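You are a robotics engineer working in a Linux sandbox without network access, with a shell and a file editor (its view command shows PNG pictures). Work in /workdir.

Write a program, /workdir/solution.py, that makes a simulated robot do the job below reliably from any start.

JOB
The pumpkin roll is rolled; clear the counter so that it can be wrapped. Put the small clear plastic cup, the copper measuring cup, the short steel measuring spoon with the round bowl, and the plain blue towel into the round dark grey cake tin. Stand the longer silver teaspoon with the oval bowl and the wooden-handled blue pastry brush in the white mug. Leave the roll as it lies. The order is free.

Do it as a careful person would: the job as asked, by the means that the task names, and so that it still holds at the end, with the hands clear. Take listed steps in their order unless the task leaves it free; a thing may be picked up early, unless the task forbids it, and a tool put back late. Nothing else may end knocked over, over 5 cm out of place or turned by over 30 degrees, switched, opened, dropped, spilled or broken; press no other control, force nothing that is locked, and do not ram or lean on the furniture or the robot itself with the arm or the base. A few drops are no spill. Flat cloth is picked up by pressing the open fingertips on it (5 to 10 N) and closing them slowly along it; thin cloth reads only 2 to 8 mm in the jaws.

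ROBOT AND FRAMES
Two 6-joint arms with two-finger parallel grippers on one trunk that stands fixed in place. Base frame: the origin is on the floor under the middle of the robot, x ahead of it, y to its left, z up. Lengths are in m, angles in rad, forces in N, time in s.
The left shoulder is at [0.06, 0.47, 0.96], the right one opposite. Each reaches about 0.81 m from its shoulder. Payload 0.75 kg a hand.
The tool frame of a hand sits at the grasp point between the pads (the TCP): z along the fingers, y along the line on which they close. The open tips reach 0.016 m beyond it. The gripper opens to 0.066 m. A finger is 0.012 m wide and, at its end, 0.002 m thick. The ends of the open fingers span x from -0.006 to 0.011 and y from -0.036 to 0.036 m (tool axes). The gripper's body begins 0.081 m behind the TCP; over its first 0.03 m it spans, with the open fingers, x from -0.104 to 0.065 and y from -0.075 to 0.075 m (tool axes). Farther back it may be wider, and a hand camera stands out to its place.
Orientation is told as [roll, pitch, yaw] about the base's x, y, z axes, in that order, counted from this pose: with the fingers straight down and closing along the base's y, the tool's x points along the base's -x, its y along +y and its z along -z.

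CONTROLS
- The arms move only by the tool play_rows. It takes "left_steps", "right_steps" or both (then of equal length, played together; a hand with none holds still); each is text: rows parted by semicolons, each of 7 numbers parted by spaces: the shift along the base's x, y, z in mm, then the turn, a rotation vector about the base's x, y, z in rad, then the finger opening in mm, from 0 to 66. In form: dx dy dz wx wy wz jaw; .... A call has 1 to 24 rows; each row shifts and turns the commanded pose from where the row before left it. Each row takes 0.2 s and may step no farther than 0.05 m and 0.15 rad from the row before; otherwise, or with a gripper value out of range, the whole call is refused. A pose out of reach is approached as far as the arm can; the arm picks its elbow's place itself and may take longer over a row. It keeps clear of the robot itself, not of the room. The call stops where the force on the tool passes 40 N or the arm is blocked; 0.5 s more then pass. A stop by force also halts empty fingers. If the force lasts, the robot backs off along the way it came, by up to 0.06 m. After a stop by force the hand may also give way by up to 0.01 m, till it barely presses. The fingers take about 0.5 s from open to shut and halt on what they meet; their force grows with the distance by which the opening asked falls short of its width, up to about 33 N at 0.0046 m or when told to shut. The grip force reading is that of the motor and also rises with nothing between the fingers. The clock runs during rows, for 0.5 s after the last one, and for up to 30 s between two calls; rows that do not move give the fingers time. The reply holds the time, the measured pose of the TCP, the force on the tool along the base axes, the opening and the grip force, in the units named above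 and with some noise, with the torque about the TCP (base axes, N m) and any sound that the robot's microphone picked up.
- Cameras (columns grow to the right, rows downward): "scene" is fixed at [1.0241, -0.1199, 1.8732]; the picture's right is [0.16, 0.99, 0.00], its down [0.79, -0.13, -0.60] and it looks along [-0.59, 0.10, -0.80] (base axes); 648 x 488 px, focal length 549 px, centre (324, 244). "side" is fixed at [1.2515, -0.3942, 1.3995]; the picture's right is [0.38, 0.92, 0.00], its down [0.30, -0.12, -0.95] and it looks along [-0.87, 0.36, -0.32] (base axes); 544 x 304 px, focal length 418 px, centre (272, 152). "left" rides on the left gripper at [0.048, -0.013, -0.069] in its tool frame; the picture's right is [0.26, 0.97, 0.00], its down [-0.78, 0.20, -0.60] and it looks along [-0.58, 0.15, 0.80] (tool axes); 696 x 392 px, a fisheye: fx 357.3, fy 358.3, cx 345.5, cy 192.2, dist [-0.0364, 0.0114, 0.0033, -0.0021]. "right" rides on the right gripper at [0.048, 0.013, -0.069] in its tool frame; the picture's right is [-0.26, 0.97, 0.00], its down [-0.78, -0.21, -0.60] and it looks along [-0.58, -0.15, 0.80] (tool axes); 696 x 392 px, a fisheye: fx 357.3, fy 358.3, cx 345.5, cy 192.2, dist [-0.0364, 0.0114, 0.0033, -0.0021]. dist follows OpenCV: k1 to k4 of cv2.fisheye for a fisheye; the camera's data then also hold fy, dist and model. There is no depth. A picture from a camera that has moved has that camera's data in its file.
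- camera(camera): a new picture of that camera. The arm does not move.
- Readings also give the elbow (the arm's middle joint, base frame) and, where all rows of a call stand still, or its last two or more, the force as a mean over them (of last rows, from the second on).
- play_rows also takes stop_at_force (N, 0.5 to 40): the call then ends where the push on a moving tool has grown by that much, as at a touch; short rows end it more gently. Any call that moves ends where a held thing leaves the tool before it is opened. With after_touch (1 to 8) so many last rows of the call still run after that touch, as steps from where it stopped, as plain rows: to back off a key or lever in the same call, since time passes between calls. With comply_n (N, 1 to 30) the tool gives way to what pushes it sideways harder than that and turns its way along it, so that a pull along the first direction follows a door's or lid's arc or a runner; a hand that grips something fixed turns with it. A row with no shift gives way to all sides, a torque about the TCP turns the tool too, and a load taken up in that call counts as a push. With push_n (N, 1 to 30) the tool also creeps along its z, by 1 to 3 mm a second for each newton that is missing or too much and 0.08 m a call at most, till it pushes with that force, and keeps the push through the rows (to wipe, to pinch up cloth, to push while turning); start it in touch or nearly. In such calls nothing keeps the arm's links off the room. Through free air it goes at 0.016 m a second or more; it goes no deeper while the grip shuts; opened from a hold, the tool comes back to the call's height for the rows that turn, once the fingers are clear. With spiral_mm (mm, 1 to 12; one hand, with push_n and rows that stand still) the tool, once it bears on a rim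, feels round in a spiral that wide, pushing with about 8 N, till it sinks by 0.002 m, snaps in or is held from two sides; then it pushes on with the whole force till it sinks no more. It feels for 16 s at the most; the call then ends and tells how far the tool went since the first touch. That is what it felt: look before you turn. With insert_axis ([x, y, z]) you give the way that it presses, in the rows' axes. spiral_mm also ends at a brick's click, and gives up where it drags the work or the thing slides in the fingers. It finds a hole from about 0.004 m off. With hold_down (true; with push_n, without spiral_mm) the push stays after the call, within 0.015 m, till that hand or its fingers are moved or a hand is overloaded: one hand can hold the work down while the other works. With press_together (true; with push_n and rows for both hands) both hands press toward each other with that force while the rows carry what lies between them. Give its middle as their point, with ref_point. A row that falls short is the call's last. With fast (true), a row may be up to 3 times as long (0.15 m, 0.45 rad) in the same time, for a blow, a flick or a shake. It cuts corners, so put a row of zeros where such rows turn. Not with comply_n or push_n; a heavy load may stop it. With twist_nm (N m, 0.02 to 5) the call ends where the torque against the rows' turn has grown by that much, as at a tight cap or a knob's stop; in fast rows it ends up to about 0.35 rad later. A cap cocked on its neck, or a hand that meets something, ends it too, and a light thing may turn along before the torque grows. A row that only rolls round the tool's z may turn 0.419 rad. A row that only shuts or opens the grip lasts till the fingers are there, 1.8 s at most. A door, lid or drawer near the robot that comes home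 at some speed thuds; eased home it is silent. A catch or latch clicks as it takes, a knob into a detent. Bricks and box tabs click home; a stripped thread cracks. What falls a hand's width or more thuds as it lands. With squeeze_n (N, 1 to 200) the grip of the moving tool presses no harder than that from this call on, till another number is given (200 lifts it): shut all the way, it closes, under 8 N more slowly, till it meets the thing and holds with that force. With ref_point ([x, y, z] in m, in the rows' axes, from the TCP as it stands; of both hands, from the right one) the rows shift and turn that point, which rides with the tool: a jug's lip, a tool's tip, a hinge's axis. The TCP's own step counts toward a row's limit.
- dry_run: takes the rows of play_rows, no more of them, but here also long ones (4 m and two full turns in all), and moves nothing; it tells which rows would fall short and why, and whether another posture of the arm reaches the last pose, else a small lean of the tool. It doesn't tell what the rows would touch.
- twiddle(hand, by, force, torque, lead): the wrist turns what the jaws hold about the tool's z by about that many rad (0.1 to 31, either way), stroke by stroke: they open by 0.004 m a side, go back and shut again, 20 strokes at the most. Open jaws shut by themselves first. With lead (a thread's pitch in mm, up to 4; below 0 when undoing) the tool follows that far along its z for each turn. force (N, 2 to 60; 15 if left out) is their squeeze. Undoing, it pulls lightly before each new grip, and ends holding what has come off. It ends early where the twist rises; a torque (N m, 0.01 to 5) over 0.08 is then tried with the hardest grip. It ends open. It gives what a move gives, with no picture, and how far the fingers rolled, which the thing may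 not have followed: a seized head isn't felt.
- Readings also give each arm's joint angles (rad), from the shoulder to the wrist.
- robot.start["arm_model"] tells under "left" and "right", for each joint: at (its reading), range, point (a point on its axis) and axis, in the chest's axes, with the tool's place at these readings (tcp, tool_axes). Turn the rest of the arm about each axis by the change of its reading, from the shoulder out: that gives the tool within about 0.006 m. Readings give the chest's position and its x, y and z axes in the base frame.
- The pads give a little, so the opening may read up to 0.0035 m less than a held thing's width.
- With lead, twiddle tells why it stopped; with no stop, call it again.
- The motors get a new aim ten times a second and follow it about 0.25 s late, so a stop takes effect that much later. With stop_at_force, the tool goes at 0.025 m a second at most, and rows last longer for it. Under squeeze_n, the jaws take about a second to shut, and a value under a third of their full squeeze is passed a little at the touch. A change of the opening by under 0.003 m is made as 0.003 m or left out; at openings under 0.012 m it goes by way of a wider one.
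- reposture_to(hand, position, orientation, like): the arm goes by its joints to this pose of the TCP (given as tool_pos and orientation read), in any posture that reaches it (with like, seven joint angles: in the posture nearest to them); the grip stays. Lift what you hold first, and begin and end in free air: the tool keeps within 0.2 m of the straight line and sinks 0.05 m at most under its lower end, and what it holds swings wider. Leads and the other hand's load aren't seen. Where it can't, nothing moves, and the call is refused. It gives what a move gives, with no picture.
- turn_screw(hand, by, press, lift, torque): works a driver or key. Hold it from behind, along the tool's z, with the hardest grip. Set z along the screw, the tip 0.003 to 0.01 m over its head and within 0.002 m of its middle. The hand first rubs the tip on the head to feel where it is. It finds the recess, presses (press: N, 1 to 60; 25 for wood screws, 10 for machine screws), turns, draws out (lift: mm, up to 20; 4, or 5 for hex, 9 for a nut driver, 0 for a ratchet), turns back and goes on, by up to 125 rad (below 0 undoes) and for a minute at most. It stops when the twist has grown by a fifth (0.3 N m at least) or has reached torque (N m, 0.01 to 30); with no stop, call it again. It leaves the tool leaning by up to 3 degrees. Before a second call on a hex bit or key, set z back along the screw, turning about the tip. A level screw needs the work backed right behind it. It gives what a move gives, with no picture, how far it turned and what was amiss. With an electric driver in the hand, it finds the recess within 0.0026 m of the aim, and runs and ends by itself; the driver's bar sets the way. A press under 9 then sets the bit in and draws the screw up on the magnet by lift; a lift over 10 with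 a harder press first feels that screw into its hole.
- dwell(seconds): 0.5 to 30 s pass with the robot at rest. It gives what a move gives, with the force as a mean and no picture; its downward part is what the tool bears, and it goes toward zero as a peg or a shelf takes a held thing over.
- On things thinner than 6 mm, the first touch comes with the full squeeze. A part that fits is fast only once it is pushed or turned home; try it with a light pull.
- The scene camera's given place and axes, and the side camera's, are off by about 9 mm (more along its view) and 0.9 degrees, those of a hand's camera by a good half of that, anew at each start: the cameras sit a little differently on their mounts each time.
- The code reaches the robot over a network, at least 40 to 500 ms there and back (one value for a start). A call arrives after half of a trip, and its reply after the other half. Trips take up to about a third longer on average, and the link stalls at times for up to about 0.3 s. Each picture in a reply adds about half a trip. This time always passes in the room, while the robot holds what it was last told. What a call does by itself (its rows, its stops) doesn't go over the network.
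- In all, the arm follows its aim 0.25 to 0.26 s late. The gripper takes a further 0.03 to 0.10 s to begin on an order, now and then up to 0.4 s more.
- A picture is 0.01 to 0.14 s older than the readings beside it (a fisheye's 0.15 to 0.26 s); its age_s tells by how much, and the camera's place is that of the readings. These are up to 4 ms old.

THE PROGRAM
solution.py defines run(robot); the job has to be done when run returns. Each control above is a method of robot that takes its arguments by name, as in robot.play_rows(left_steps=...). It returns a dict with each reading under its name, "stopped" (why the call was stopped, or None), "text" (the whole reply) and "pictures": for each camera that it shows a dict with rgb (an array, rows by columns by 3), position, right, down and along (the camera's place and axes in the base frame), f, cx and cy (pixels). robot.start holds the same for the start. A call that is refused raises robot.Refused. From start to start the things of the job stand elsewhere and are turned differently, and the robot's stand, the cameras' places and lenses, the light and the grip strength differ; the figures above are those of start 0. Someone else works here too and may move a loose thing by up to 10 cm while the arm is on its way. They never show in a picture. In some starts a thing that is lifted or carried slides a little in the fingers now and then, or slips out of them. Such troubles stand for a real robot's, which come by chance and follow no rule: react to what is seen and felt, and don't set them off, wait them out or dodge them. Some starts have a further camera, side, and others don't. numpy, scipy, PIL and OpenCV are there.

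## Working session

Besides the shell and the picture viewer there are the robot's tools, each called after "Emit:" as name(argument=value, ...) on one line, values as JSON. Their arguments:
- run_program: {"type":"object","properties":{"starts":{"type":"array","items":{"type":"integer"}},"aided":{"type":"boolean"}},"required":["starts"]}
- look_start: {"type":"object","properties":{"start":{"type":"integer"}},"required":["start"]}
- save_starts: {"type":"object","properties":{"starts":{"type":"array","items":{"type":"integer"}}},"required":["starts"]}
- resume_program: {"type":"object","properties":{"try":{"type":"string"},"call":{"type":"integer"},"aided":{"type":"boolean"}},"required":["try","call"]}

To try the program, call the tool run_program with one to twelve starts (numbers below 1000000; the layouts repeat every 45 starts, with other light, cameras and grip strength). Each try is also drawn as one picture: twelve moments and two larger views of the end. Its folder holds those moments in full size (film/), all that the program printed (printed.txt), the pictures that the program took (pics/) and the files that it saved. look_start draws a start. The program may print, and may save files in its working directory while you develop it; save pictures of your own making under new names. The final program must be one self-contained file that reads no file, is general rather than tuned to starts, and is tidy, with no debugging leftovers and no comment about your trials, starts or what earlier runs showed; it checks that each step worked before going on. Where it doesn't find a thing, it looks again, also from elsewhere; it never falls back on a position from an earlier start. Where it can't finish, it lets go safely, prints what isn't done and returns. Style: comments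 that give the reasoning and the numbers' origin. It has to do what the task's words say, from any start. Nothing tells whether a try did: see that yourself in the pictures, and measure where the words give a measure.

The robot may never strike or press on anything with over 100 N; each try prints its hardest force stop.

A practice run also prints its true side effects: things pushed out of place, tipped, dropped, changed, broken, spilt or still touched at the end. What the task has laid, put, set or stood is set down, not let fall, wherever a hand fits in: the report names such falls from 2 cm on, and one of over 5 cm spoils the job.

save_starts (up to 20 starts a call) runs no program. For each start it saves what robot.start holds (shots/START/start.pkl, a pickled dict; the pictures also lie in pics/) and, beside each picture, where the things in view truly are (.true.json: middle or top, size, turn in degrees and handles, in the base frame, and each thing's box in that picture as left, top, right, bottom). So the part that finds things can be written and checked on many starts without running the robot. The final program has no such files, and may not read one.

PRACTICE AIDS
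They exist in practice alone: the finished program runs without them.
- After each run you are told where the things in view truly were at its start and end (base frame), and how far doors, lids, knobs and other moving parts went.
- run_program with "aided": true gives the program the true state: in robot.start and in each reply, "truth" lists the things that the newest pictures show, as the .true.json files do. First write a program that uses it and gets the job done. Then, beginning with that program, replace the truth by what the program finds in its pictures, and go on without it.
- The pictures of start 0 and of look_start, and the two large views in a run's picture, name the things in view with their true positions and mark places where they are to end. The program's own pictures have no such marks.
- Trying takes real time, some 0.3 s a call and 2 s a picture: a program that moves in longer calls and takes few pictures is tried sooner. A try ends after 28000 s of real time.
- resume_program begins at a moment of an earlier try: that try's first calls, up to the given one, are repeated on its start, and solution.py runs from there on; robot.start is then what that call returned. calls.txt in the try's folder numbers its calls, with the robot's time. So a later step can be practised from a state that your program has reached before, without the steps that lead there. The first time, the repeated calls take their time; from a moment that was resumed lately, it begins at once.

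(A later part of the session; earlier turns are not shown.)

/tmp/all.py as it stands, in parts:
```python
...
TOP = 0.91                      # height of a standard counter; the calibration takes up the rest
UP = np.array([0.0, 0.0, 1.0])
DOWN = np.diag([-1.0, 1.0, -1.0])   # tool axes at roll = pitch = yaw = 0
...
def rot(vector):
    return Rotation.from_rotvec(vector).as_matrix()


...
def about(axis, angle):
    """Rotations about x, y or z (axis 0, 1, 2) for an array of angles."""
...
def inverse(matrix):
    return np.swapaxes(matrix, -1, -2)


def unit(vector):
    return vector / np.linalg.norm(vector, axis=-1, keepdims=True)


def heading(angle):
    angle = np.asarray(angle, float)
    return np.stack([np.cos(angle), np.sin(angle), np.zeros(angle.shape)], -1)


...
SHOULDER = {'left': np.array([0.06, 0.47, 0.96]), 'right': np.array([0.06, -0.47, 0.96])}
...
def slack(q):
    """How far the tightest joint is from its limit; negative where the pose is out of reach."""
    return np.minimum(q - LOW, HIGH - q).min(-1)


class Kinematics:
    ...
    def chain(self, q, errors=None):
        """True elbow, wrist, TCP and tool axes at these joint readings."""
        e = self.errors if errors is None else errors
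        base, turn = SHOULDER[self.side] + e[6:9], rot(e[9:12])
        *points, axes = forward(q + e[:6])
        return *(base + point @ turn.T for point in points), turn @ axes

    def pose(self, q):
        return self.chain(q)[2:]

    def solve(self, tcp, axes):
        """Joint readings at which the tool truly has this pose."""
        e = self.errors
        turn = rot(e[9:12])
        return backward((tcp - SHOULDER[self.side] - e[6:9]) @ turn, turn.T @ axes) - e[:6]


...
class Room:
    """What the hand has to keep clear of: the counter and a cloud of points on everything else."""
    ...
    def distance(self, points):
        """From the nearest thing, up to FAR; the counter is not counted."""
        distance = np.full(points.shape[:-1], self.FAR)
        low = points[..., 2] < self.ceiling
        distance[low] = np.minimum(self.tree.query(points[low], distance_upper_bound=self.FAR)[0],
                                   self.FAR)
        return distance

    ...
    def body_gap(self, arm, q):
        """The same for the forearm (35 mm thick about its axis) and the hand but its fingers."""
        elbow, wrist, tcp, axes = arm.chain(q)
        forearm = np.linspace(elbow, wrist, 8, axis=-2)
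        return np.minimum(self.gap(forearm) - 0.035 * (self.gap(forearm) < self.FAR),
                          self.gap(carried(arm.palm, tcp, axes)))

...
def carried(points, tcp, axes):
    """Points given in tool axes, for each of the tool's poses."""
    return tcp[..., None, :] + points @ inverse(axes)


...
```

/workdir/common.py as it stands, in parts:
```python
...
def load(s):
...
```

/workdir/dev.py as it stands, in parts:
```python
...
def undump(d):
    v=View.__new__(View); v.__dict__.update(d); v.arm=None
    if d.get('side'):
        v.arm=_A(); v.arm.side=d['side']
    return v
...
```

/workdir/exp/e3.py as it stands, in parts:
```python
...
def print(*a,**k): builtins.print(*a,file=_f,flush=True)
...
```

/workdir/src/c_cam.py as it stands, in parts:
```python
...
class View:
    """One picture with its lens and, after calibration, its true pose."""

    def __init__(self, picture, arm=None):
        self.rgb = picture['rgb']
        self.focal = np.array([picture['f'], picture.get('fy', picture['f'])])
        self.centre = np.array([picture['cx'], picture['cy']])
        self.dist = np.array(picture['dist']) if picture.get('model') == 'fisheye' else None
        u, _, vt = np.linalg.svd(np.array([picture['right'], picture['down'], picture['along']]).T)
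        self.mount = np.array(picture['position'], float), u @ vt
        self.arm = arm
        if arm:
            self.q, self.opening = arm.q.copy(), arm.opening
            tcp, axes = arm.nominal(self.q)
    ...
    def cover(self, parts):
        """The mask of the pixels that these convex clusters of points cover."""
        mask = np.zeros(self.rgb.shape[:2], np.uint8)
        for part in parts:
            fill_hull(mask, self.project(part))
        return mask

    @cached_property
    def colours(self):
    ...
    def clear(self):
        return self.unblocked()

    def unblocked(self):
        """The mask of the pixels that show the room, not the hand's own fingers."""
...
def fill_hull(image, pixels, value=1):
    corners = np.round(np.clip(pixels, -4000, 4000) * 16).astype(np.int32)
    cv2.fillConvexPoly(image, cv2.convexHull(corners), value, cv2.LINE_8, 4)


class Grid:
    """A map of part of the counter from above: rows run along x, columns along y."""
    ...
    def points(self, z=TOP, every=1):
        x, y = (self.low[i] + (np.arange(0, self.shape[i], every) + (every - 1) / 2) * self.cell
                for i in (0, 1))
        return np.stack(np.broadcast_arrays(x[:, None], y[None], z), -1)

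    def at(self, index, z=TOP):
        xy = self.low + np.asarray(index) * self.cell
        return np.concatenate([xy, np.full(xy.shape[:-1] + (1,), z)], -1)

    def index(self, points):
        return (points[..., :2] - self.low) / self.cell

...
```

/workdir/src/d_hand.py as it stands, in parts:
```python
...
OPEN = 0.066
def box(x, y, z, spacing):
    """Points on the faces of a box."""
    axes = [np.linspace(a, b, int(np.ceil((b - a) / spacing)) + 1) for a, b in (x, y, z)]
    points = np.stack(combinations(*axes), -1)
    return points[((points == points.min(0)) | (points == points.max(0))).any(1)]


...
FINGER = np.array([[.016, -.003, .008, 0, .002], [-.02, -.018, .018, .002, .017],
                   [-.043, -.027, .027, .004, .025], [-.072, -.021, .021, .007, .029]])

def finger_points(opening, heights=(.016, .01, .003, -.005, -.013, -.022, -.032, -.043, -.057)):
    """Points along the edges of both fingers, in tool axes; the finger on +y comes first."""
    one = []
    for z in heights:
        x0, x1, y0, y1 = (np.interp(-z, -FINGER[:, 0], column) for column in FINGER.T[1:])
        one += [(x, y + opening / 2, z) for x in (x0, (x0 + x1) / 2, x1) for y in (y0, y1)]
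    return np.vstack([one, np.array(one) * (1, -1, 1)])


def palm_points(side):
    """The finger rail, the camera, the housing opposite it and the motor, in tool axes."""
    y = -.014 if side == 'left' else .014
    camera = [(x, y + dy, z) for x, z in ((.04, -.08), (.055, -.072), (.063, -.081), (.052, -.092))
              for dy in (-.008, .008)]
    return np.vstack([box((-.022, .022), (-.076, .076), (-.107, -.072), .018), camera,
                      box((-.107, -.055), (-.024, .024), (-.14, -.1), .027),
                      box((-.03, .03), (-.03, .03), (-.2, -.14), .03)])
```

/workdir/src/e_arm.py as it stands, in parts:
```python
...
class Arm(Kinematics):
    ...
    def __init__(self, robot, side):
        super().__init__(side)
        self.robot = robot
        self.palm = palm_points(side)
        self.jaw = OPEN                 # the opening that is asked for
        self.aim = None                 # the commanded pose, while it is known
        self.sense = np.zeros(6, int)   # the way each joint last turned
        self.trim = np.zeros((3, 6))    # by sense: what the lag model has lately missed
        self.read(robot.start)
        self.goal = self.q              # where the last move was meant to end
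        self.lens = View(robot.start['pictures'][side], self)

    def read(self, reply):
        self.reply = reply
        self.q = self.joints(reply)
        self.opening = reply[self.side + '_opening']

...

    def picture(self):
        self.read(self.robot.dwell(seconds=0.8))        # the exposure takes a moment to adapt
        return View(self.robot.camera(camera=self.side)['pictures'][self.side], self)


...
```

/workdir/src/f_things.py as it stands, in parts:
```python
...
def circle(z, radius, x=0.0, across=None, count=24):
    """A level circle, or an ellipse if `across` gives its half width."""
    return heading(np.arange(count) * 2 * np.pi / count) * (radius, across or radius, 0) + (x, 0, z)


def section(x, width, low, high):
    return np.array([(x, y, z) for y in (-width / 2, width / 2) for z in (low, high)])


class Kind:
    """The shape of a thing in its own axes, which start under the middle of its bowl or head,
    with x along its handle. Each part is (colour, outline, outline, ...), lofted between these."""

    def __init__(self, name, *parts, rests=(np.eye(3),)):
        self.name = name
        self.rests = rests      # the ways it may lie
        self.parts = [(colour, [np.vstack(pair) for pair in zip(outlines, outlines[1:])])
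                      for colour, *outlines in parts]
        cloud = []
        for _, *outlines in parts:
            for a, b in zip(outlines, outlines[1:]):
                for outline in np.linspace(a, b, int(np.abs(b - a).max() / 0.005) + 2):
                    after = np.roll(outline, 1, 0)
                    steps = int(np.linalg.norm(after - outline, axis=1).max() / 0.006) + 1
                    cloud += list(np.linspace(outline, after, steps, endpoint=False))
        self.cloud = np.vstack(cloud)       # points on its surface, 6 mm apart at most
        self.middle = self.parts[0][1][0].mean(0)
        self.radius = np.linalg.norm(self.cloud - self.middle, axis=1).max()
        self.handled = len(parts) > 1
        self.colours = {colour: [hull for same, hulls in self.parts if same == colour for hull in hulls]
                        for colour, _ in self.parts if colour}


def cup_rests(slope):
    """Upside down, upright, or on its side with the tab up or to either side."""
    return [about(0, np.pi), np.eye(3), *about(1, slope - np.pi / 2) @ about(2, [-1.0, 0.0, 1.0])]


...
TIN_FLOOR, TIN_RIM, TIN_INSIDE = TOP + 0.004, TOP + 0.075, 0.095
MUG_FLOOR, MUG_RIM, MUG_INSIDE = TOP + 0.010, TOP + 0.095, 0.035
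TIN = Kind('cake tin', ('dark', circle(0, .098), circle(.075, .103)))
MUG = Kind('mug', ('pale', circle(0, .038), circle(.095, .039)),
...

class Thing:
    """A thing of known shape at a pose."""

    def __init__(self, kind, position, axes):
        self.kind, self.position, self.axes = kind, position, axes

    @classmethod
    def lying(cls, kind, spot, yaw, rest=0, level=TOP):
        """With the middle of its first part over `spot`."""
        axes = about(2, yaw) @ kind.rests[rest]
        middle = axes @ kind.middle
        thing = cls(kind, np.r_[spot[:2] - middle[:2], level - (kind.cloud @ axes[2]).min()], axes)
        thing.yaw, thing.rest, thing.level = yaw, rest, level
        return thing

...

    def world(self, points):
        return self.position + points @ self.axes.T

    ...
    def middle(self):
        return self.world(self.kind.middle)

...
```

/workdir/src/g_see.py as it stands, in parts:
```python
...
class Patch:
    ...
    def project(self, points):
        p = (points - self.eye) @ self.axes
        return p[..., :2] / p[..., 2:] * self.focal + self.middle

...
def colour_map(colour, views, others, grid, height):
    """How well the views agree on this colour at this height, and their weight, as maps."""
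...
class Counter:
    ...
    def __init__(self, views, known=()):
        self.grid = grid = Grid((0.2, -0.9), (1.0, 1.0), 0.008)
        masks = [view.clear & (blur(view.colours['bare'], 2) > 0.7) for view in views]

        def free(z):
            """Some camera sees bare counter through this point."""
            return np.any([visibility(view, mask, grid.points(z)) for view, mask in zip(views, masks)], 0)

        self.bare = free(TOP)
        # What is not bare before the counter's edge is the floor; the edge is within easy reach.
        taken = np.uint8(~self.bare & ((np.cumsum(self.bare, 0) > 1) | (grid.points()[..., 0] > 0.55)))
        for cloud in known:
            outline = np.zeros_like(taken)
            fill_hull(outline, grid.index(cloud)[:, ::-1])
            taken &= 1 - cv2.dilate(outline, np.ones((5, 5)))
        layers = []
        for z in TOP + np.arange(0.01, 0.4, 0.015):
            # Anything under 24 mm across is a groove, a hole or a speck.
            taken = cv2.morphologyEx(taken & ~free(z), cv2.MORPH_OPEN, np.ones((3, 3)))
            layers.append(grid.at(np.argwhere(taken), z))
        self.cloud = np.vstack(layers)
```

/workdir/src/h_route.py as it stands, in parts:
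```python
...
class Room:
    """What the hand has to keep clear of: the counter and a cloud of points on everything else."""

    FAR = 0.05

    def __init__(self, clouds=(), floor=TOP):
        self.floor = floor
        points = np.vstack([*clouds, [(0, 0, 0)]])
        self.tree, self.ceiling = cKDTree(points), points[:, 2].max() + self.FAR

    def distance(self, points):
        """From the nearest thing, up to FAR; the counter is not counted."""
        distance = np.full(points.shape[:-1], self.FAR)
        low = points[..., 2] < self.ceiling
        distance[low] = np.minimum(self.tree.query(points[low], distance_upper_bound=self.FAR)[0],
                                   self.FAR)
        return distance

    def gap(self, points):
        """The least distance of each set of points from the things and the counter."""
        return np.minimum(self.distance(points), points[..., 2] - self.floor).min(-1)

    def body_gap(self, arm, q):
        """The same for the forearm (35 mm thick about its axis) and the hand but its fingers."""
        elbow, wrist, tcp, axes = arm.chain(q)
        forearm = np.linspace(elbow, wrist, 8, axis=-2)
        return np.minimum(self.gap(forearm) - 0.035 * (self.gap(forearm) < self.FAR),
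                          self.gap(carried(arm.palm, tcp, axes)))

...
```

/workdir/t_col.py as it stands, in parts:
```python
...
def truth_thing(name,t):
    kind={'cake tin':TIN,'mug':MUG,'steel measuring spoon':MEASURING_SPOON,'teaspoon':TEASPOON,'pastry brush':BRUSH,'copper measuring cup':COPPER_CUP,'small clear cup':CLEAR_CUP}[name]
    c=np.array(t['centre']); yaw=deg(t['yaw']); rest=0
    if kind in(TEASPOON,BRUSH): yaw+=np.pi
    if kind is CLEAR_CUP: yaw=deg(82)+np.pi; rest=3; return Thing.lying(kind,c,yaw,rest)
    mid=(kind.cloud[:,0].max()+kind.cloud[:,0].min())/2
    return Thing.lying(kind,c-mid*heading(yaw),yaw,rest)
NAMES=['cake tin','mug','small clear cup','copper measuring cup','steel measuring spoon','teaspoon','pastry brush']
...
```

View /tmp/m.png

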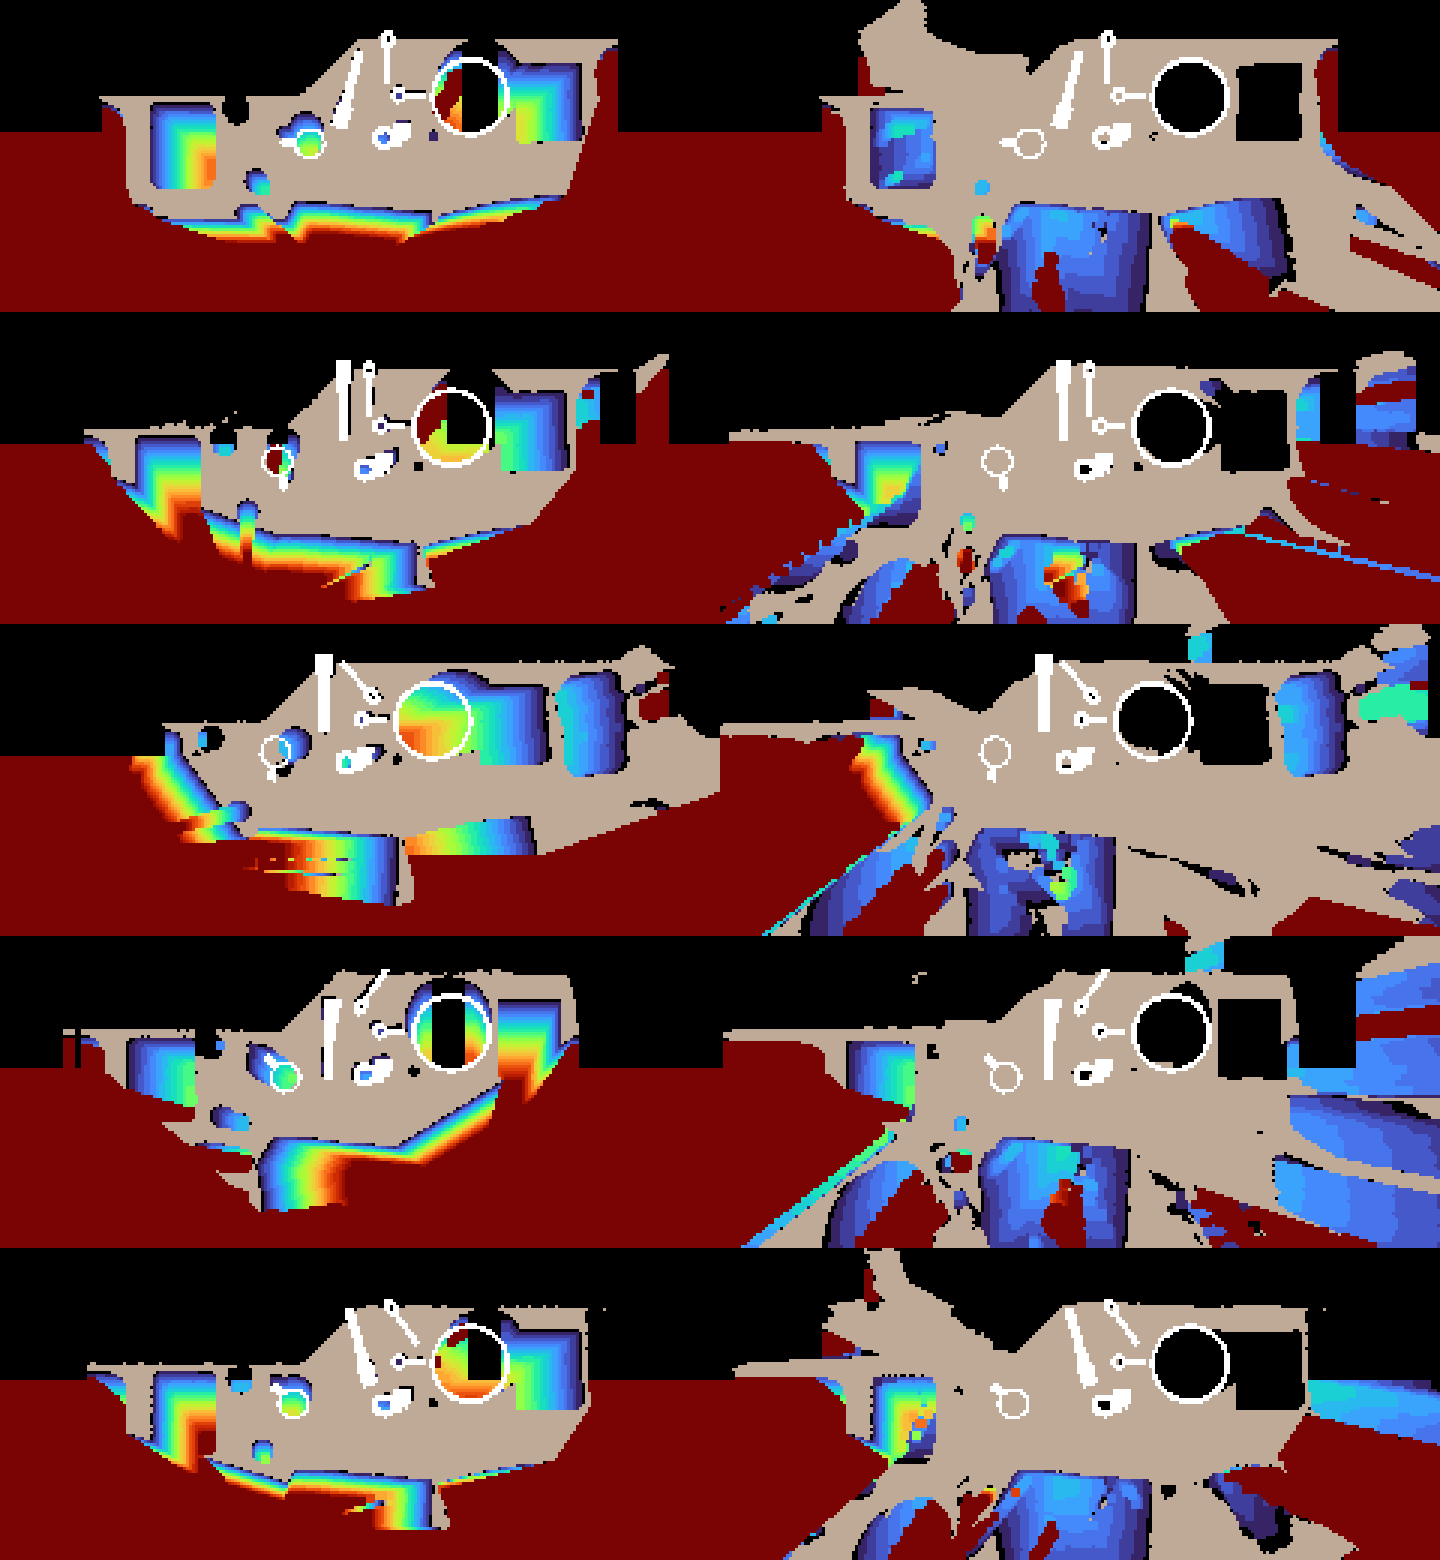

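```bash
cd /workdir && python - <<'E'
p='/workdir/src/d_hand.py'; s=open(p).read()
old=s[s.index("def palm_points"):]
s=s.replace(old,'''def palm_parts(side):
    """The finger rail, the camera, the housing opposite it and the motor, in tool axes."""
    y = -.014 if side == 'left' else .014
    camera = [(x, y + dy, z) for x, z in ((.04, -.08), (.055, -.072), (.063, -.081), (.052, -.092))
              for dy in (-.008, .008)]
    return [box((-.022, .022), (-.076, .076), (-.107, -.072), .018), np.array(camera),
            box((-.107, -.055), (-.024, .024), (-.14, -.1), .027),
            box((-.03, .03), (-.03, .03), (-.2, -.14), .03)]
''')
open(p,'w').write(s)

p='/workdir/src/e_arm.py'; s=open(p).read()
s=s.replace("self.palm = palm_points(side)","self.palm = np.vstack(palm_parts(side))")
s=s.replace('''    def picture(self):
        self.read(self.robot.dwell(seconds=0.8))        # the exposure takes a moment to adapt
        return View(self.robot.camera(camera=self.side)['pictures'][self.side], self)
''','''    def picture(self, screens=()):
        self.read(self.robot.dwell(seconds=0.8))        # the exposure takes a moment to adapt
        return View(self.robot.camera(camera=self.side)['pictures'][self.side], self, screens)

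    def hulls(self):
        """Convex clusters of points that enclose the arm as it stands."""
        elbow, wrist, tcp, axes = self.chain(self.q)
        cube = box(*[(-.045, .045)] * 3, 0.09)
        hand = palm_parts(self.side) + np.split(finger_points(self.opening, (.016, -.043, -.072)), 2)
        return ([np.vstack([a + cube, b + cube]) for a, b in
                 ((SHOULDER[self.side], elbow), (elbow, wrist), (wrist, tcp - 0.14 * axes[:, 2]))]
                + [tcp + part @ axes.T for part in hand])
''')
open(p,'w').write(s)

p='/workdir/src/c_cam.py'; s=open(p).read()
s=s.replace('''    """One picture with its lens and, after calibration, its true pose."""

    def __init__(self, picture, arm=None):
        self.rgb = picture['rgb']
''','''    """One picture with its lens and, after calibration, its true pose. `arm` carries the camera;
    `screens` are hulls of what stood in its way."""

    def __init__(self, picture, arm=None, screens=()):
        self.rgb, self.screens = picture['rgb'], screens
''')
s=s.replace('''        for part in parts:
            fill_hull(mask, self.project(part))
        return mask
''','''        for part in parts:
            if ((part - self.position) @ self.axes[:, 2]).min() > 0:
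                fill_hull(mask, self.project(part))
        return mask
''')
s=s.replace("        return self.unblocked()\n","        return self.unblocked() & (1 - self.cover(self.screens))\n")
open(p,'w').write(s)

p='/workdir/src/f_things.py'; s=open(p).read()
s=s.replace('''    with x along its handle. Each part is (colour, outline, outline, ...), lofted between these."""

    def __init__(self, name, *parts, rests=(np.eye(3),)):
        self.name = name
''','''    with x along its handle. Each part is (colour, outline, outline, ...), lofted between these.
    Each grip is (x, z, width, round): where the fingers take it, by a round body or a flat handle."""

    def __init__(self, name, *parts, rests=(np.eye(3),), grips=(), squeeze=200):
        self.name, self.grips, self.squeeze = name, np.array(grips), squeeze
''')
s=s.replace("        self.handled = len(parts) > 1\n","        self.handled = self.cloud[:, 0].max() > 1.2 * self.cloud[:, 1].max()\n")
old=s[s.index("TIN = Kind("):s.index("class Thing")]
s=s.replace(old,'''TIN = Kind('cake tin', ('dark', circle(0, .098), circle(.075, .103)),
           (None, circle(.004, TIN_INSIDE), circle(.075, .098)))
MUG = Kind('mug', ('pale', circle(0, .038), circle(.095, .039)),
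           ('white', circle(.094, .039), circle(.095, .039)),
           (None, circle(.01, MUG_INSIDE), circle(.095, MUG_INSIDE)),
           ('pale', *(section(0, .013, .023, .031) @ about(1, -turn) * (1.2, 1, 1) + (.039, 0, .053)
                      for turn in np.linspace(0, np.pi, 6))))
CLEAR_CUP = Kind('clear cup', ('grey', circle(0, .017), circle(.033, .023)),
                 ('grey', section(.023, .014, .032, .033), section(.038, .014, .032, .033)),
                 rests=cup_rests(0.18), grips=[(0, .0165, .044, True)], squeeze=8)
COPPER_CUP = Kind('copper cup', ('copper', circle(0, .019), circle(.03, .028)),
                  ('copper', section(.028, .016, .029, .03), section(.046, .016, .029, .03)),
                  rests=cup_rests(0.29), grips=[(0, .015, .054, True)], squeeze=20)
MEASURING_SPOON = Kind('measuring spoon', ('steel', circle(0, .012), circle(.014, .018)),
                       ('steel', section(.018, .009, .011, .013), section(.066, .011, .009, .012)),
                       grips=[(0, .014, .036, True), (.028, .012, .009, False)], squeeze=20)
TEASPOON = Kind('teaspoon', ('steel', circle(.002, .014, 0, .009), circle(.009, .023, 0, .0145)),
                ('steel', section(.023, .005, .009, .011), section(.05, .006, .009, .011),
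                 section(.117, .01, .001, .003)),
                grips=[(x, .008, .007, False) for x in (.034, .04, .06, .08, .09, .1)])
BRUSH = Kind('pastry brush',
             ('blue', section(-.027, .036, 0, .011), section(.027, .036, 0, .011)),
             ('wood', section(.027, .025, .001, .009), section(.08, .017, .001, .009),
              section(.179, .017, .001, .009)),
             grips=[(x, .005, .024 if x < .06 else .018, False) for x in (.045, .055, .08, .105, .13)])


''')
s=s.replace('''    def world(self, points):''','''    def carried(self, tcp, axes):
        """For a thing given in tool axes: where it is with the tool at this pose."""
        return Thing(self.kind, tcp + axes @ self.position, axes @ self.axes)

    def seen_from(self, tcp, axes):
        return Thing(self.kind, (self.position - tcp) @ axes, axes.T @ self.axes)

    def world(self, points):''')
open(p,'w').write(s)
E
cat > src/i_plan.py <<'E'


# ---------------------------------------------------------------- planning

RANDOM = np.random.default_rng(0)
MUG_DEPTH = MUG_RIM - MUG_FLOOR
REST_LEAN = 0.65        # a utensil that lies across the mug, from the foot of the wall to the rim


class Options:
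    """Arrays that describe many ways to grip or set down a thing: the tool's pose (tcp, axes),
    the way from there `back` to where the hand hovers, the fingers' `opening` and a `cost`."""

    def __init__(self, **arrays):
        self.__dict__.update(arrays)

    def __len__(self):
        return len(self.cost)

    def __getitem__(self, index):
        return Options(**{name: array[index] for name, array in vars(self).items()})

    def best(self, count):
        order = np.argsort(self.cost)[:count]
        return self[order[np.isfinite(self.cost[order])]]


def crowding(gap, least, scale):
    """The cost of a gap: forbidden under `least`, and fading over `scale` from there."""
    return np.where(gap < least, np.inf, 3 * np.exp((least - gap) / scale))


def feasible(arm, options, room, load=None, count=150):
    """The options that the arm can follow without touching anything, the cheapest first."""
    shares = np.array([0, 0.15, 0.35, 0.65, 1])[:, None, None]
    q = arm.solve(options.tcp + shares * options.back, options.axes)
    options = options[:]
    options.q = q.swapaxes(0, 1)
    options.cost = options.cost + crowding(slack(q).min(0), 0.01, 0.06)
    options = options.best(count)
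    tcp, axes = arm.pose(options.q)
    # The hand arrives within about 3 mm; the clouds' spacing hides as much again for a load.
    fingers = np.array([finger_points(opening) for opening in options.opening]).reshape(-1, 1, 108, 3)
    gap = room.distance(carried(fingers, tcp, axes)).min((1, 2), initial=room.FAR)
    options.cost += crowding(gap, 0.003, 0.004)
    options.cost += crowding(room.body_gap(arm, options.q[:, ::2]).min(1), 0.004, 0.008)
    if load is not None:
        gap = room.distance(carried(load.cloud[::2], tcp, axes)).min((1, 2), initial=room.FAR)
        options.cost += crowding(gap, 0.005, 0.004)
    return options.best(count)


def grips(thing, count=3000):
    """Random ways to grip a lying thing."""
    x, z, width, is_round = thing.kind.grips[RANDOM.integers(len(thing.kind.grips), size=count)].T
    point = thing.world(np.stack([x, 0 * x, z], -1))
    # The fingers close across a handle. Round a round body they may turn freely about its axis,
    # and a little askew, as the body follows them.
    turn, skew = RANDOM.uniform(-1, 1, (2, count)) * is_round
    on_side = abs(thing.axes[2, 2]) < 0.7
    azimuth = (thing.yaw + np.pi * RANDOM.integers(2, size=count)
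               + (0.35 * skew if on_side else np.pi / 2 * turn))
    pitch, roll = RANDOM.uniform(-1.08, 1.08, count), 0.55 * turn * on_side
    axes = about(2, azimuth) @ about(0, roll) @ about(1, pitch) @ DOWN
    opening = np.minimum(width + 0.02, OPEN)
    # The thing lies 13 mm behind the fingertips if the counter allows. These stay 3 mm above it,
    # but for a flat handle they are aimed 1 mm into it, so that they surely touch.
    tcp = point - axes @ (0.0025, 0, 0.003)
    tips = np.array([finger_points(each, [.016]) for each in opening])
    lowest = carried(tips, tcp, axes)[..., 2].min(1)
    raised = np.maximum(thing.level + np.where(is_round, 0.003, -0.001) - lowest, 0)
    tcp[:, 2] += raised
    slanted = RANDOM.integers(2, size=(count, 1))
    back = 0.06 * unit(unit(UP - axes[:, 2:, 1] * axes[..., 1]) - slanted * axes[..., 2])
    cost = (0.8 * pitch ** 2 + 3 * roll ** 2 + on_side * (skew ** 2 + (raised / 0.003) ** 2)
            + 0.2 * slanted[:, 0] + 0.5 * (1 - is_round)
            + 3 * np.linalg.norm(point - thing.cloud.mean(0), axis=1))
    return Options(tcp=tcp, axes=axes, back=back, opening=opening, cost=cost, point=point, width=width)


def good_grips(arm, thing, room):
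    """The ways in which this arm can take the thing, the cheapest first."""
    options = feasible(arm, grips(thing), room, count=300)
    itself = Room([thing.cloud])
    for i in range(len(options)):
        tcp, axes = arm.pose(options.q[i, :3])
        gap = itself.distance(carried(np.vstack([finger_points(options.opening[i]), arm.palm]), tcp, axes))
        options.cost[i] += 0.4 * crowding(gap.min(), 0.003, 0.003)
    return options.best(len(options))


def into_tin(arm, held, grip, tin, count=4000):
    """Random ways to set a held thing down on the floor of the tin."""
    # The rim is in the way of a slanted hand, so the hand rights itself partly and the thing tips.
    slant = np.arccos(np.clip(-grip.axes[2, 2], -1, 1))
    righted = RANDOM.uniform(0, slant, (count, 1))
    axes = (about(2, RANDOM.uniform(-np.pi, np.pi, count))
            @ rot(righted * unit(np.cross(UP, grip.axes[:, 2]) + (1e-9, 0, 0))) @ grip.axes)
    cloud = held.cloud[::3] @ inverse(axes)
    tips = finger_points(grip.opening, [.016]) @ inverse(axes)
    offset = heading(RANDOM.uniform(-np.pi, np.pi, count)) * RANDOM.uniform(0, .07, (count, 1))
    tcp = tin.middle + offset
    tcp[:, 2] = TIN_FLOOR + 0.002 - np.minimum(cloud[..., 2].min(1), tips[..., 2].min(1))
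    # Things go to the far side, which suits the slanted hand and leaves room for the towel.
    far = offset @ unit(tin.middle - SHOULDER[arm.side])
    cost = 2 * righted[:, 0] ** 2 + 25 * (0.07 - far)
    cost[np.linalg.norm((offset[:, None] + cloud)[..., :2], axis=-1).max(1) > TIN_INSIDE - 0.005] = np.inf
    return Options(tcp=tcp, axes=axes, back=np.tile(UP * (TIN_RIM - TIN_FLOOR + 0.025), (count, 1)),
                   opening=np.full(count, min(grip.width + 0.012, OPEN)), cost=cost)


def standing(kind, end, azimuth, lean, spin):
    """Axes of a utensil that leans toward `azimuth`, with its head (end = 1) or the end of its
    handle (end = -1) at the bottom, and that foot in its own axes."""
    foot = np.array([end * (end * kind.cloud[:, 0]).min(), 0, 0.005])
    return about(2, azimuth) @ about(1, lean) @ about(2, spin) @ about(1, -end * np.pi / 2), foot


def into_mug(arm, held, grip, mug, count=6000):
    """Random ways to stand a held utensil on the floor of the mug."""
    kind = held.kind
    # The end that lies farther from the fingers goes down.
    along = -held.position @ held.axes[:, 0]
    end = 1 if along - kind.cloud[:, 0].min() > kind.cloud[:, 0].max() - along else -1
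    azimuth, spin = RANDOM.uniform(-np.pi, np.pi, (2, count))
    lean = RANDOM.uniform(0.1, 0.56, count)
    turned, foot = standing(kind, end, azimuth, lean, spin)
    axes = turned @ held.axes.T
    entry = mug.middle + RANDOM.normal(0, 0.007, (count, 3))
    # The foot comes in at the middle of the mouth and goes on toward the wall as it sinks.
    slide = heading(azimuth) * (np.tan(lean) * MUG_DEPTH / 2)[:, None]
    tcp = entry - slide - axes @ held.world(foot)
    tcp[:, 2] = MUG_FLOOR + 0.004 - (axes[:, 2] @ held.cloud.T).min(1)
    # Let go, it sinks against the rim; the less it has to sink the better.
    sinking = abs(kind.cloud[:, 0].mean() - foot[0]) * (np.cos(lean) - np.cos(REST_LEAN))
    cost = (sinking / 0.01) ** 2 + 2 * np.maximum(axes[:, 2, 2] + 0.4, 0)
    cost[np.linalg.norm((entry - mug.middle)[:, :2], axis=1) > 0.022] = np.inf
    return Options(tcp=tcp, axes=axes, back=1.25 * (slide + UP * MUG_DEPTH), cost=cost,
                   opening=np.full(count, grip.width + 0.016), end=np.full(count, end))


def drops(arm, held, grip, home, room):
    """The ways in which this arm can put a held thing into its home, the cheapest first."""
    sampler = into_tin if home.kind is TIN else into_mug
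    return feasible(arm, sampler(arm, held, grip, home), room, held)


def direct_plan(arms, thing, home, room, tries=8):
    """The cheapest arm and grip that take the thing straight to its home: (cost, arm, grip)."""
    best = np.inf, None, None
    for arm in arms:
        if np.linalg.norm(home.middle - SHOULDER[arm.side]) > 0.8:
            continue
        options = good_grips(arm, thing, room)
        for _ in range(tries):
            if not len(options) or options.cost[0] > best[0]:
                break
            grip = options[0]
            ways = drops(arm, thing.seen_from(grip.tcp, grip.axes), grip, home, room)
            if len(ways) and grip.cost + ways.cost[0] < best[0]:
                best = grip.cost + ways.cost[0], arm, grip
            # The next one to be tried has to differ in place or direction.
            options = options[(np.linalg.norm(options.point - grip.point, axis=1) > 0.015)
                              | (np.linalg.norm(options.axes - grip.axes, axis=(1, 2)) > 0.45)]
    return best


def onto_counter(options, thing, target):
    """These grips, moved along with the thing to the target."""
    turn = target.axes @ thing.axes.T
    moved = options[:]
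    moved.tcp = target.position + (options.tcp - thing.position) @ turn.T + 0.002 * UP
    moved.axes, moved.back = turn @ options.axes, options.back @ turn.T
    moved.index = np.arange(len(options))
    return moved


def free_places(thing, counter, room, count=2500):
    """Random places where the thing would lie on bare counter, 25 mm clear of everything."""
    spots = counter.grid.at(np.argwhere(counter.bare))
    for spot in spots[RANDOM.integers(len(spots), size=count)]:
        target = Thing.lying(thing.kind, spot, RANDOM.uniform(-np.pi, np.pi), thing.rest)
        cloud = target.cloud[::5]
        cells = np.round(counter.grid.index(cloud)).astype(int)
        if counter.bare[tuple(np.clip(cells, 0, np.array(counter.bare.shape) - 1).T)].all() \
                and room.distance(cloud).min() > 0.025:
            yield target


def relay_plan(arms, thing, home, room, counter, tries=6):
    """An arm and grip that lay the thing down where the arm nearest to its home can go on with
    it: (cost of both moves, arm, grip, place)."""
    taker = min(arms, key=lambda arm: np.linalg.norm(home.middle - SHOULDER[arm.side]))
    givers = {arm: good_grips(arm, thing, room).best(60) for arm in arms}
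    best = np.inf, None, None, None
    # With the fingers straight down an arm reaches 0.58 m.
    for target in sorted(free_places(thing, counter, room), key=lambda target: abs(
            np.linalg.norm(target.cloud.mean(0) - SHOULDER[taker.side]) - 0.56)):
        ways = [(way.cost[0], arm, options[way.index[0]]) for arm, options in givers.items()
                for way in [feasible(arm, onto_counter(options, thing, target), room, count=8)] if len(way)]
        if ways:
            cost, arm, grip = min(ways, key=lambda way: way[0])
            cost += direct_plan([taker], target, home, room, 3)[0]
            if cost < best[0]:
                best = cost, arm, grip, target
            tries -= 1 if np.isfinite(cost) else 0.25
            if tries <= 0:
                break
    return best
E
python - <<'E'
p='/workdir/src/g_see.py'; s=open(p).read()
s=s.replace('''        self.bare = free(TOP)
        # What is not bare before the counter's edge is the floor; the edge is within easy reach.
        taken = np.uint8(~self.bare & ((np.cumsum(self.bare, 0) > 1) | (grid.points()[..., 0] > 0.55)))
        for cloud in known:
            outline = np.zeros_like(taken)
            fill_hull(outline, grid.index(cloud)[:, ::-1])
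            taken &= 1 - cv2.dilate(outline, np.ones((5, 5)))
''','''        ours = np.zeros(grid.shape, np.uint8)
        for cloud in known:
            fill_hull(ours, grid.index(cloud)[:, ::-1])
        ours = cv2.dilate(ours, np.ones((5, 5))) > 0
        bare = colour_map('bare', views, (), grid, TOP)[0] > 0.6
        self.bare = cv2.erode(np.uint8(bare), np.ones((5, 5)), borderValue=0) > 0   # 16 mm inside
        # What is not bare before the counter's edge is the floor; the edge is within easy reach.
        taken = np.uint8(~(bare | ours) & ((np.cumsum(bare, 0) > 1) | (grid.points()[..., 0] > 0.55)))
''')
open(p,'w').write(s)
E
sed -i 's/v.arm=None$/v.arm=None; v.screens=()/' dev.py
cat > t_plan.py <<'E'
from t_col import *
from common import load
class FakeArm(Kinematics):
    def __init__(s,side): super().__init__(side); s.palm=np.vstack(palm_parts(side)); s.opening=OPEN
class FakeCounter:
    def __init__(s,T):
        s.grid=Grid((0.2,-0.9),(1.0,1.0),0.008); d=np.array(T['cake tin']['centre'])-(.505,.3,0); p=s.grid.points()-d
        x,y=p[...,0],p[...,1]
        s.bare=(x>np.interp(y,[-.15,0.0],[.52,.345])+.016)&(x<.76)&(y>-.26)&(y<.2)
        s.cloud=np.vstack([box((.53,.59),(-.34,-.28),(.91,.96),.01),box((.725,.775),(-.275,-.225),(.91,.99),.01),box((.815,.885),(-.285,-.215),(.91,1.11),.01),box((.4,.66),(.63,.73),(.91,.99),.01)])+d*(1,1,0)
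def describe(g,th):
    return 'tilt %2d x %.3f gap-cost %.1f'%(np.degrees(np.arccos(-g.axes[2,2])),(g.point-th.position)@th.axes[:,0],g.cost)
if __name__=='__main__':
  arms=[FakeArm('left'),FakeArm('right')]
  for s in map(int,sys.argv[1:]):
    d,T=load(s); W={n:truth_thing(n,T[n]) for n in NAMES}; C=FakeCounter(T); extra=[]; print('start',s)
    for n in ['small clear cup','copper measuring cup','steel measuring spoon','pastry brush','teaspoon']:
        th=W.pop(n); home=W['mug' if n in('teaspoon','pastry brush') else 'cake tin']; t0=time.time()
        room=Room([t.cloud for t in W.values()]+[C.cloud]+extra)
        cost,arm,g=direct_plan(arms,th,home,room); o='  %-14s %.1f '%(th.kind.name[:14],cost)
        if arm: o+=arm.side+' '+describe(g,th)
        if cost>9:
            c2,a2,g2,target=relay_plan(arms,th,home,room,C); o+=' RELAY %.1f'%c2
            if a2:
                o+=' %s %s -> %s %d'%(a2.side,describe(g2,th),target.middle[:2].round(2),np.degrees(target.yaw)); th=target; cost,arm,g=direct_plan(arms,th,home,room)
                if arm: o+=' then '+arm.side+' '+describe(g,th)
        if arm:
            held=th.seen_from(g.tcp,g.axes); w=drops(arm,held,g,home,room)
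            if len(w):
                w=w[0]; put=held.carried(w.tcp,w.axes); extra.append(put.cloud)
                o+=' | drop %.1f tilt %d lean %d off %s'%(w.cost,np.degrees(np.arccos(-w.axes[2,2])),np.degrees(np.arccos(abs(put.axes[2,0]))) if home.kind is MUG else np.degrees(np.arccos(np.clip(put.axes[2]@th.axes[2],-1,1))),(put.cloud.mean(0)-home.middle)[:2].round(3))
        print(o,'%.1fs'%(time.time()-t0))
E
python t_plan.py 0 3 4 6 10 19
```

```text
Still running in the background as job /tmp/bash_jobs.1000/1c8a5e692604 (pid 3017).
```

```bash
cd /workdir; cat /tmp/bash_jobs.1000/1c8a5e692604/stdout /tmp/bash_jobs.1000/1c8a5e692604/stderr; kill -- -$(cat /tmp/bash_jobs.1000/1c8a5e692604/pid); sleep 1; timeout -s INT 60 python -u t_plan.py 0 2>&1 | tail -30
```

```text
start 0
  clear cup      5.4 left tilt 31 x 0.000 gap-cost 4.5 | drop 1.0 tilt 22 lean 8 off [ 0.032 -0.014] 4.5s
Traceback (most recent call last):
  File "/workdir/t_plan.py", line 23, in <module>
    c2,a2,g2,target=relay_plan(arms,th,home,room,C); o+=' RELAY %.1f'%c2
                    ~~~~~~~~~~^^^^^^^^^^^^^^^^^^^^^
  File "/tmp/all.py", line 1211, in relay_plan
    cost += direct_plan([taker], target, home, room, 3)[0]
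            ~~~~~~~~~~~^^^^^^^^^^^^^^^^^^^^^^^^^^^^^^^^
  File "/tmp/all.py", line 1162, in direct_plan
    options = good_grips(arm, thing, room)
  File "/tmp/all.py", line 1095, in good_grips
    gap = itself.distance(carried(np.vstack([finger_points(options.opening[i]), arm.palm]), tcp, axes))
                                             ~~~~~~~~~~~~~^^^^^^^^^^^^^^^^^^^^
  File "/tmp/all.py", line 445, in finger_points
    x0, x1, y0, y1 = (np.interp(-z, -FINGER[:, 0], column) for column in FINGER.T[1:])
    ^^^^^^^^^^^^^^
  File "/tmp/all.py", line 445, in <genexpr>
    x0, x1, y0, y1 = (np.interp(-z, -FINGER[:, 0], column) for column in FINGER.T[1:])
                      ~~~~~~~~~^^^^^^^^^^^^^^^^^^^^^^^^^^^
KeyboardInterrupt
```

```bash
cd /workdir && python - <<'E'
p='/workdir/src/d_hand.py'; s=open(p).read()
old=s[s.index("def finger_points"):s.index("def palm_parts")]
s=s.replace(old,'''def finger_points(opening, heights=(.016, .01, .003, -.005, -.013, -.022, -.032, -.043, -.057)):
    """Points along the edges of both fingers, in tool axes, for one opening or an array of them."""
    z = np.array(heights)
    x0, x1, y0, y1 = (np.interp(-z, -FINGER[:, 0], column) for column in FINGER.T[1:])
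    one = np.array([(x, y, z) for x in (x0, (x0 + x1) / 2, x1) for y in (y0, y1)])
    one = one.transpose(2, 0, 1).reshape(-1, 3) + np.multiply.outer(opening, [(0, 0.5, 0)])
    return np.concatenate([one, one * (1, -1, 1)], -2)


''')
open(p,'w').write(s)
p='/workdir/src/f_things.py'; s=open(p).read()
s=s.replace("""        self.cloud = np.vstack(cloud)       # points on its surface, 6 mm apart at most
""","""        cloud = np.vstack(cloud)
        # Points on its surface, about 5 mm apart.
        self.cloud = cloud[np.unique(np.round(cloud / 0.004), axis=0, return_index=True)[1]]
""")
s=s.replace("""    return np.array([(x, y, z) for y in (-width / 2, width / 2) for z in (low, high)])""","""    y = width / 2
    return np.array([(x, -y, low), (x, -y, high), (x, y, high), (x, y, low)])""")
open(p,'w').write(s)
p='/workdir/src/i_plan.py'; s=open(p).read()
s=s.replace("    fingers = np.array([finger_points(opening) for opening in options.opening]).reshape(-1, 1, 108, 3)\n    gap = room.distance(carried(fingers, tcp, axes))","    gap = room.distance(carried(finger_points(options.opening)[:, None], tcp, axes))")
s=s.replace("""    tips = np.array([finger_points(each, [.016]) for each in opening])
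    lowest = carried(tips, tcp, axes)[..., 2].min(1)""","""    lowest = carried(finger_points(opening, [.016]), tcp, axes)[..., 2].min(1)""")
old=s[s.index("    itself = Room([thing.cloud])"):s.index("    return options.best(len(options))")]
s=s.replace(old,"""    # The open fingers must not come down on the thing itself.
    fingers = carried(finger_points(options.opening)[:, None], *arm.pose(options.q[:, :3]))
    gap = Room([thing.cloud]).distance(fingers).min((1, 2), initial=Room.FAR)
    options.cost += 0.4 * crowding(gap, 0.003, 0.003)
""")
s=s.replace("""    options.cost += crowding(room.body_gap(arm, options.q[:, ::2]).min(1), 0.004, 0.008)
    if load is not None:
        gap = room.distance(carried(load.cloud[::2], tcp, axes)).min((1, 2), initial=room.FAR)
""","""    options = options.best(count // 2)
    options.cost += crowding(room.body_gap(arm, options.q[:, ::2]).min(1), 0.004, 0.008)
    if load is not None:
        options = options.best(count // 3)
        gap = room.distance(carried(load.cloud, *arm.pose(options.q))).min((1, 2), initial=room.FAR)
""")
open(p,'w').write(s)
p='/workdir/src/h_route.py'; s=open(p).read()
s=s.replace("FAR = 0.05","FAR = 0.035")
s=s.replace('''    def distance(self, points):
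        """From the nearest thing, up to FAR; the counter is not counted."""
        distance = np.full(points.shape[:-1], self.FAR)
        low = points[..., 2] < self.ceiling
        distance[low] = np.minimum(self.tree.query(points[low], distance_upper_bound=self.FAR)[0],
                                   self.FAR)
        return distance

    def gap(self, points):
        """The least distance of each set of points from the things and the counter."""
        return np.minimum(self.distance(points), points[..., 2] - self.floor).min(-1)
''','''    def distance(self, points, radius=0.0):
        """Of balls from the nearest thing, up to FAR; the counter is not counted."""
        distance = self.tree.query(points, distance_upper_bound=self.FAR + radius)[0]
        return np.minimum(distance - radius, self.FAR)

    def gap(self, points, radius=0.0):
        """The least distance of each set of balls from the things and the counter."""
        return np.minimum(self.distance(points, radius), points[..., 2] - radius - self.floor).min(-1)
''')
s=s.replace('''        points = np.vstack([*clouds, [(0, 0, 0)]])
        self.tree, self.ceiling = cKDTree(points), points[:, 2].max() + self.FAR
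''','''        self.tree = cKDTree(np.vstack([*clouds, np.zeros(3)]), balanced_tree=False)
''')
s=s.replace('''        return np.minimum(self.gap(forearm) - 0.035 * (self.gap(forearm) < self.FAR),
                          self.gap(carried(arm.palm, tcp, axes)))''','''        return np.minimum(self.gap(forearm, 0.035), self.gap(carried(arm.palm, tcp, axes)))''')
open(p,'w').write(s)
E
sed -i 's/if cost>9:/if cost>float(os.environ.get("TH",9)):/' t_plan.py
python - <<'E'
import os; os.chdir('/workdir')
from t_plan import *
print([(k.name,len(k.cloud)) for k in (TIN,MUG,CLEAR_CUP,COPPER_CUP,MEASURING_SPOON,TEASPOON,BRUSH)], len(FakeArm('left').palm))
d,T=load(0); W={n:truth_thing(n,T[n]) for n in NAMES}; W.pop('small clear cup'); th=W.pop('copper measuring cup'); room=Room([t.cloud for t in W.values()])
L=FakeArm('left'); t0=time.time(); o=good_grips(L,th,room); print(len(o),time.time()-t0)
for i in range(min(5,len(o))):
    g=o[i]; print(describe(g,th),slack(g.q),room.distance(carried(finger_points(g.opening),g.tcp,g.axes)).min(),room.body_gap(L,g.q[0]),g.axes[:,2])
t0=time.time(); w=drops(L,th.seen_from(g.tcp,g.axes),g,W['cake tin'],room); print(w.cost[:5],time.time()-t0)
E
```

```text
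[('cake tin', 3864), ('mug', 2048), ('clear cup', 218), ('copper cup', 292), ('measuring spoon', 143), ('teaspoon', 148), ('pastry brush', 556)] 164
73 0.33350133895874023
tilt 44 x 0.000 gap-cost 1.0 [0.321 0.328 0.336 0.345 0.305] 0.035 0.033202957279404255 [ 0.434 -0.547 -0.716]
tilt 42 x 0.000 gap-cost 1.0 [0.294 0.3   0.306 0.287 0.214] 0.035 0.035 [ 0.405 -0.534 -0.742]
tilt 41 x 0.000 gap-cost 1.0 [0.286 0.292 0.297 0.267 0.191] 0.035 0.035 [ 0.393 -0.538 -0.745]
tilt 36 x 0.000 gap-cost 1.1 [0.261 0.28  0.302 0.311 0.313] 0.03158209275178045 0.03486113929730902 [ 0.456 -0.393 -0.799]
tilt 37 x 0.000 gap-cost 1.1 [0.264 0.284 0.309 0.319 0.321] 0.030996497138733745 0.03418667190817467 [ 0.467 -0.382 -0.797]
[1.193 1.216 1.315 1.386 1.446] 0.7176268100738525
```

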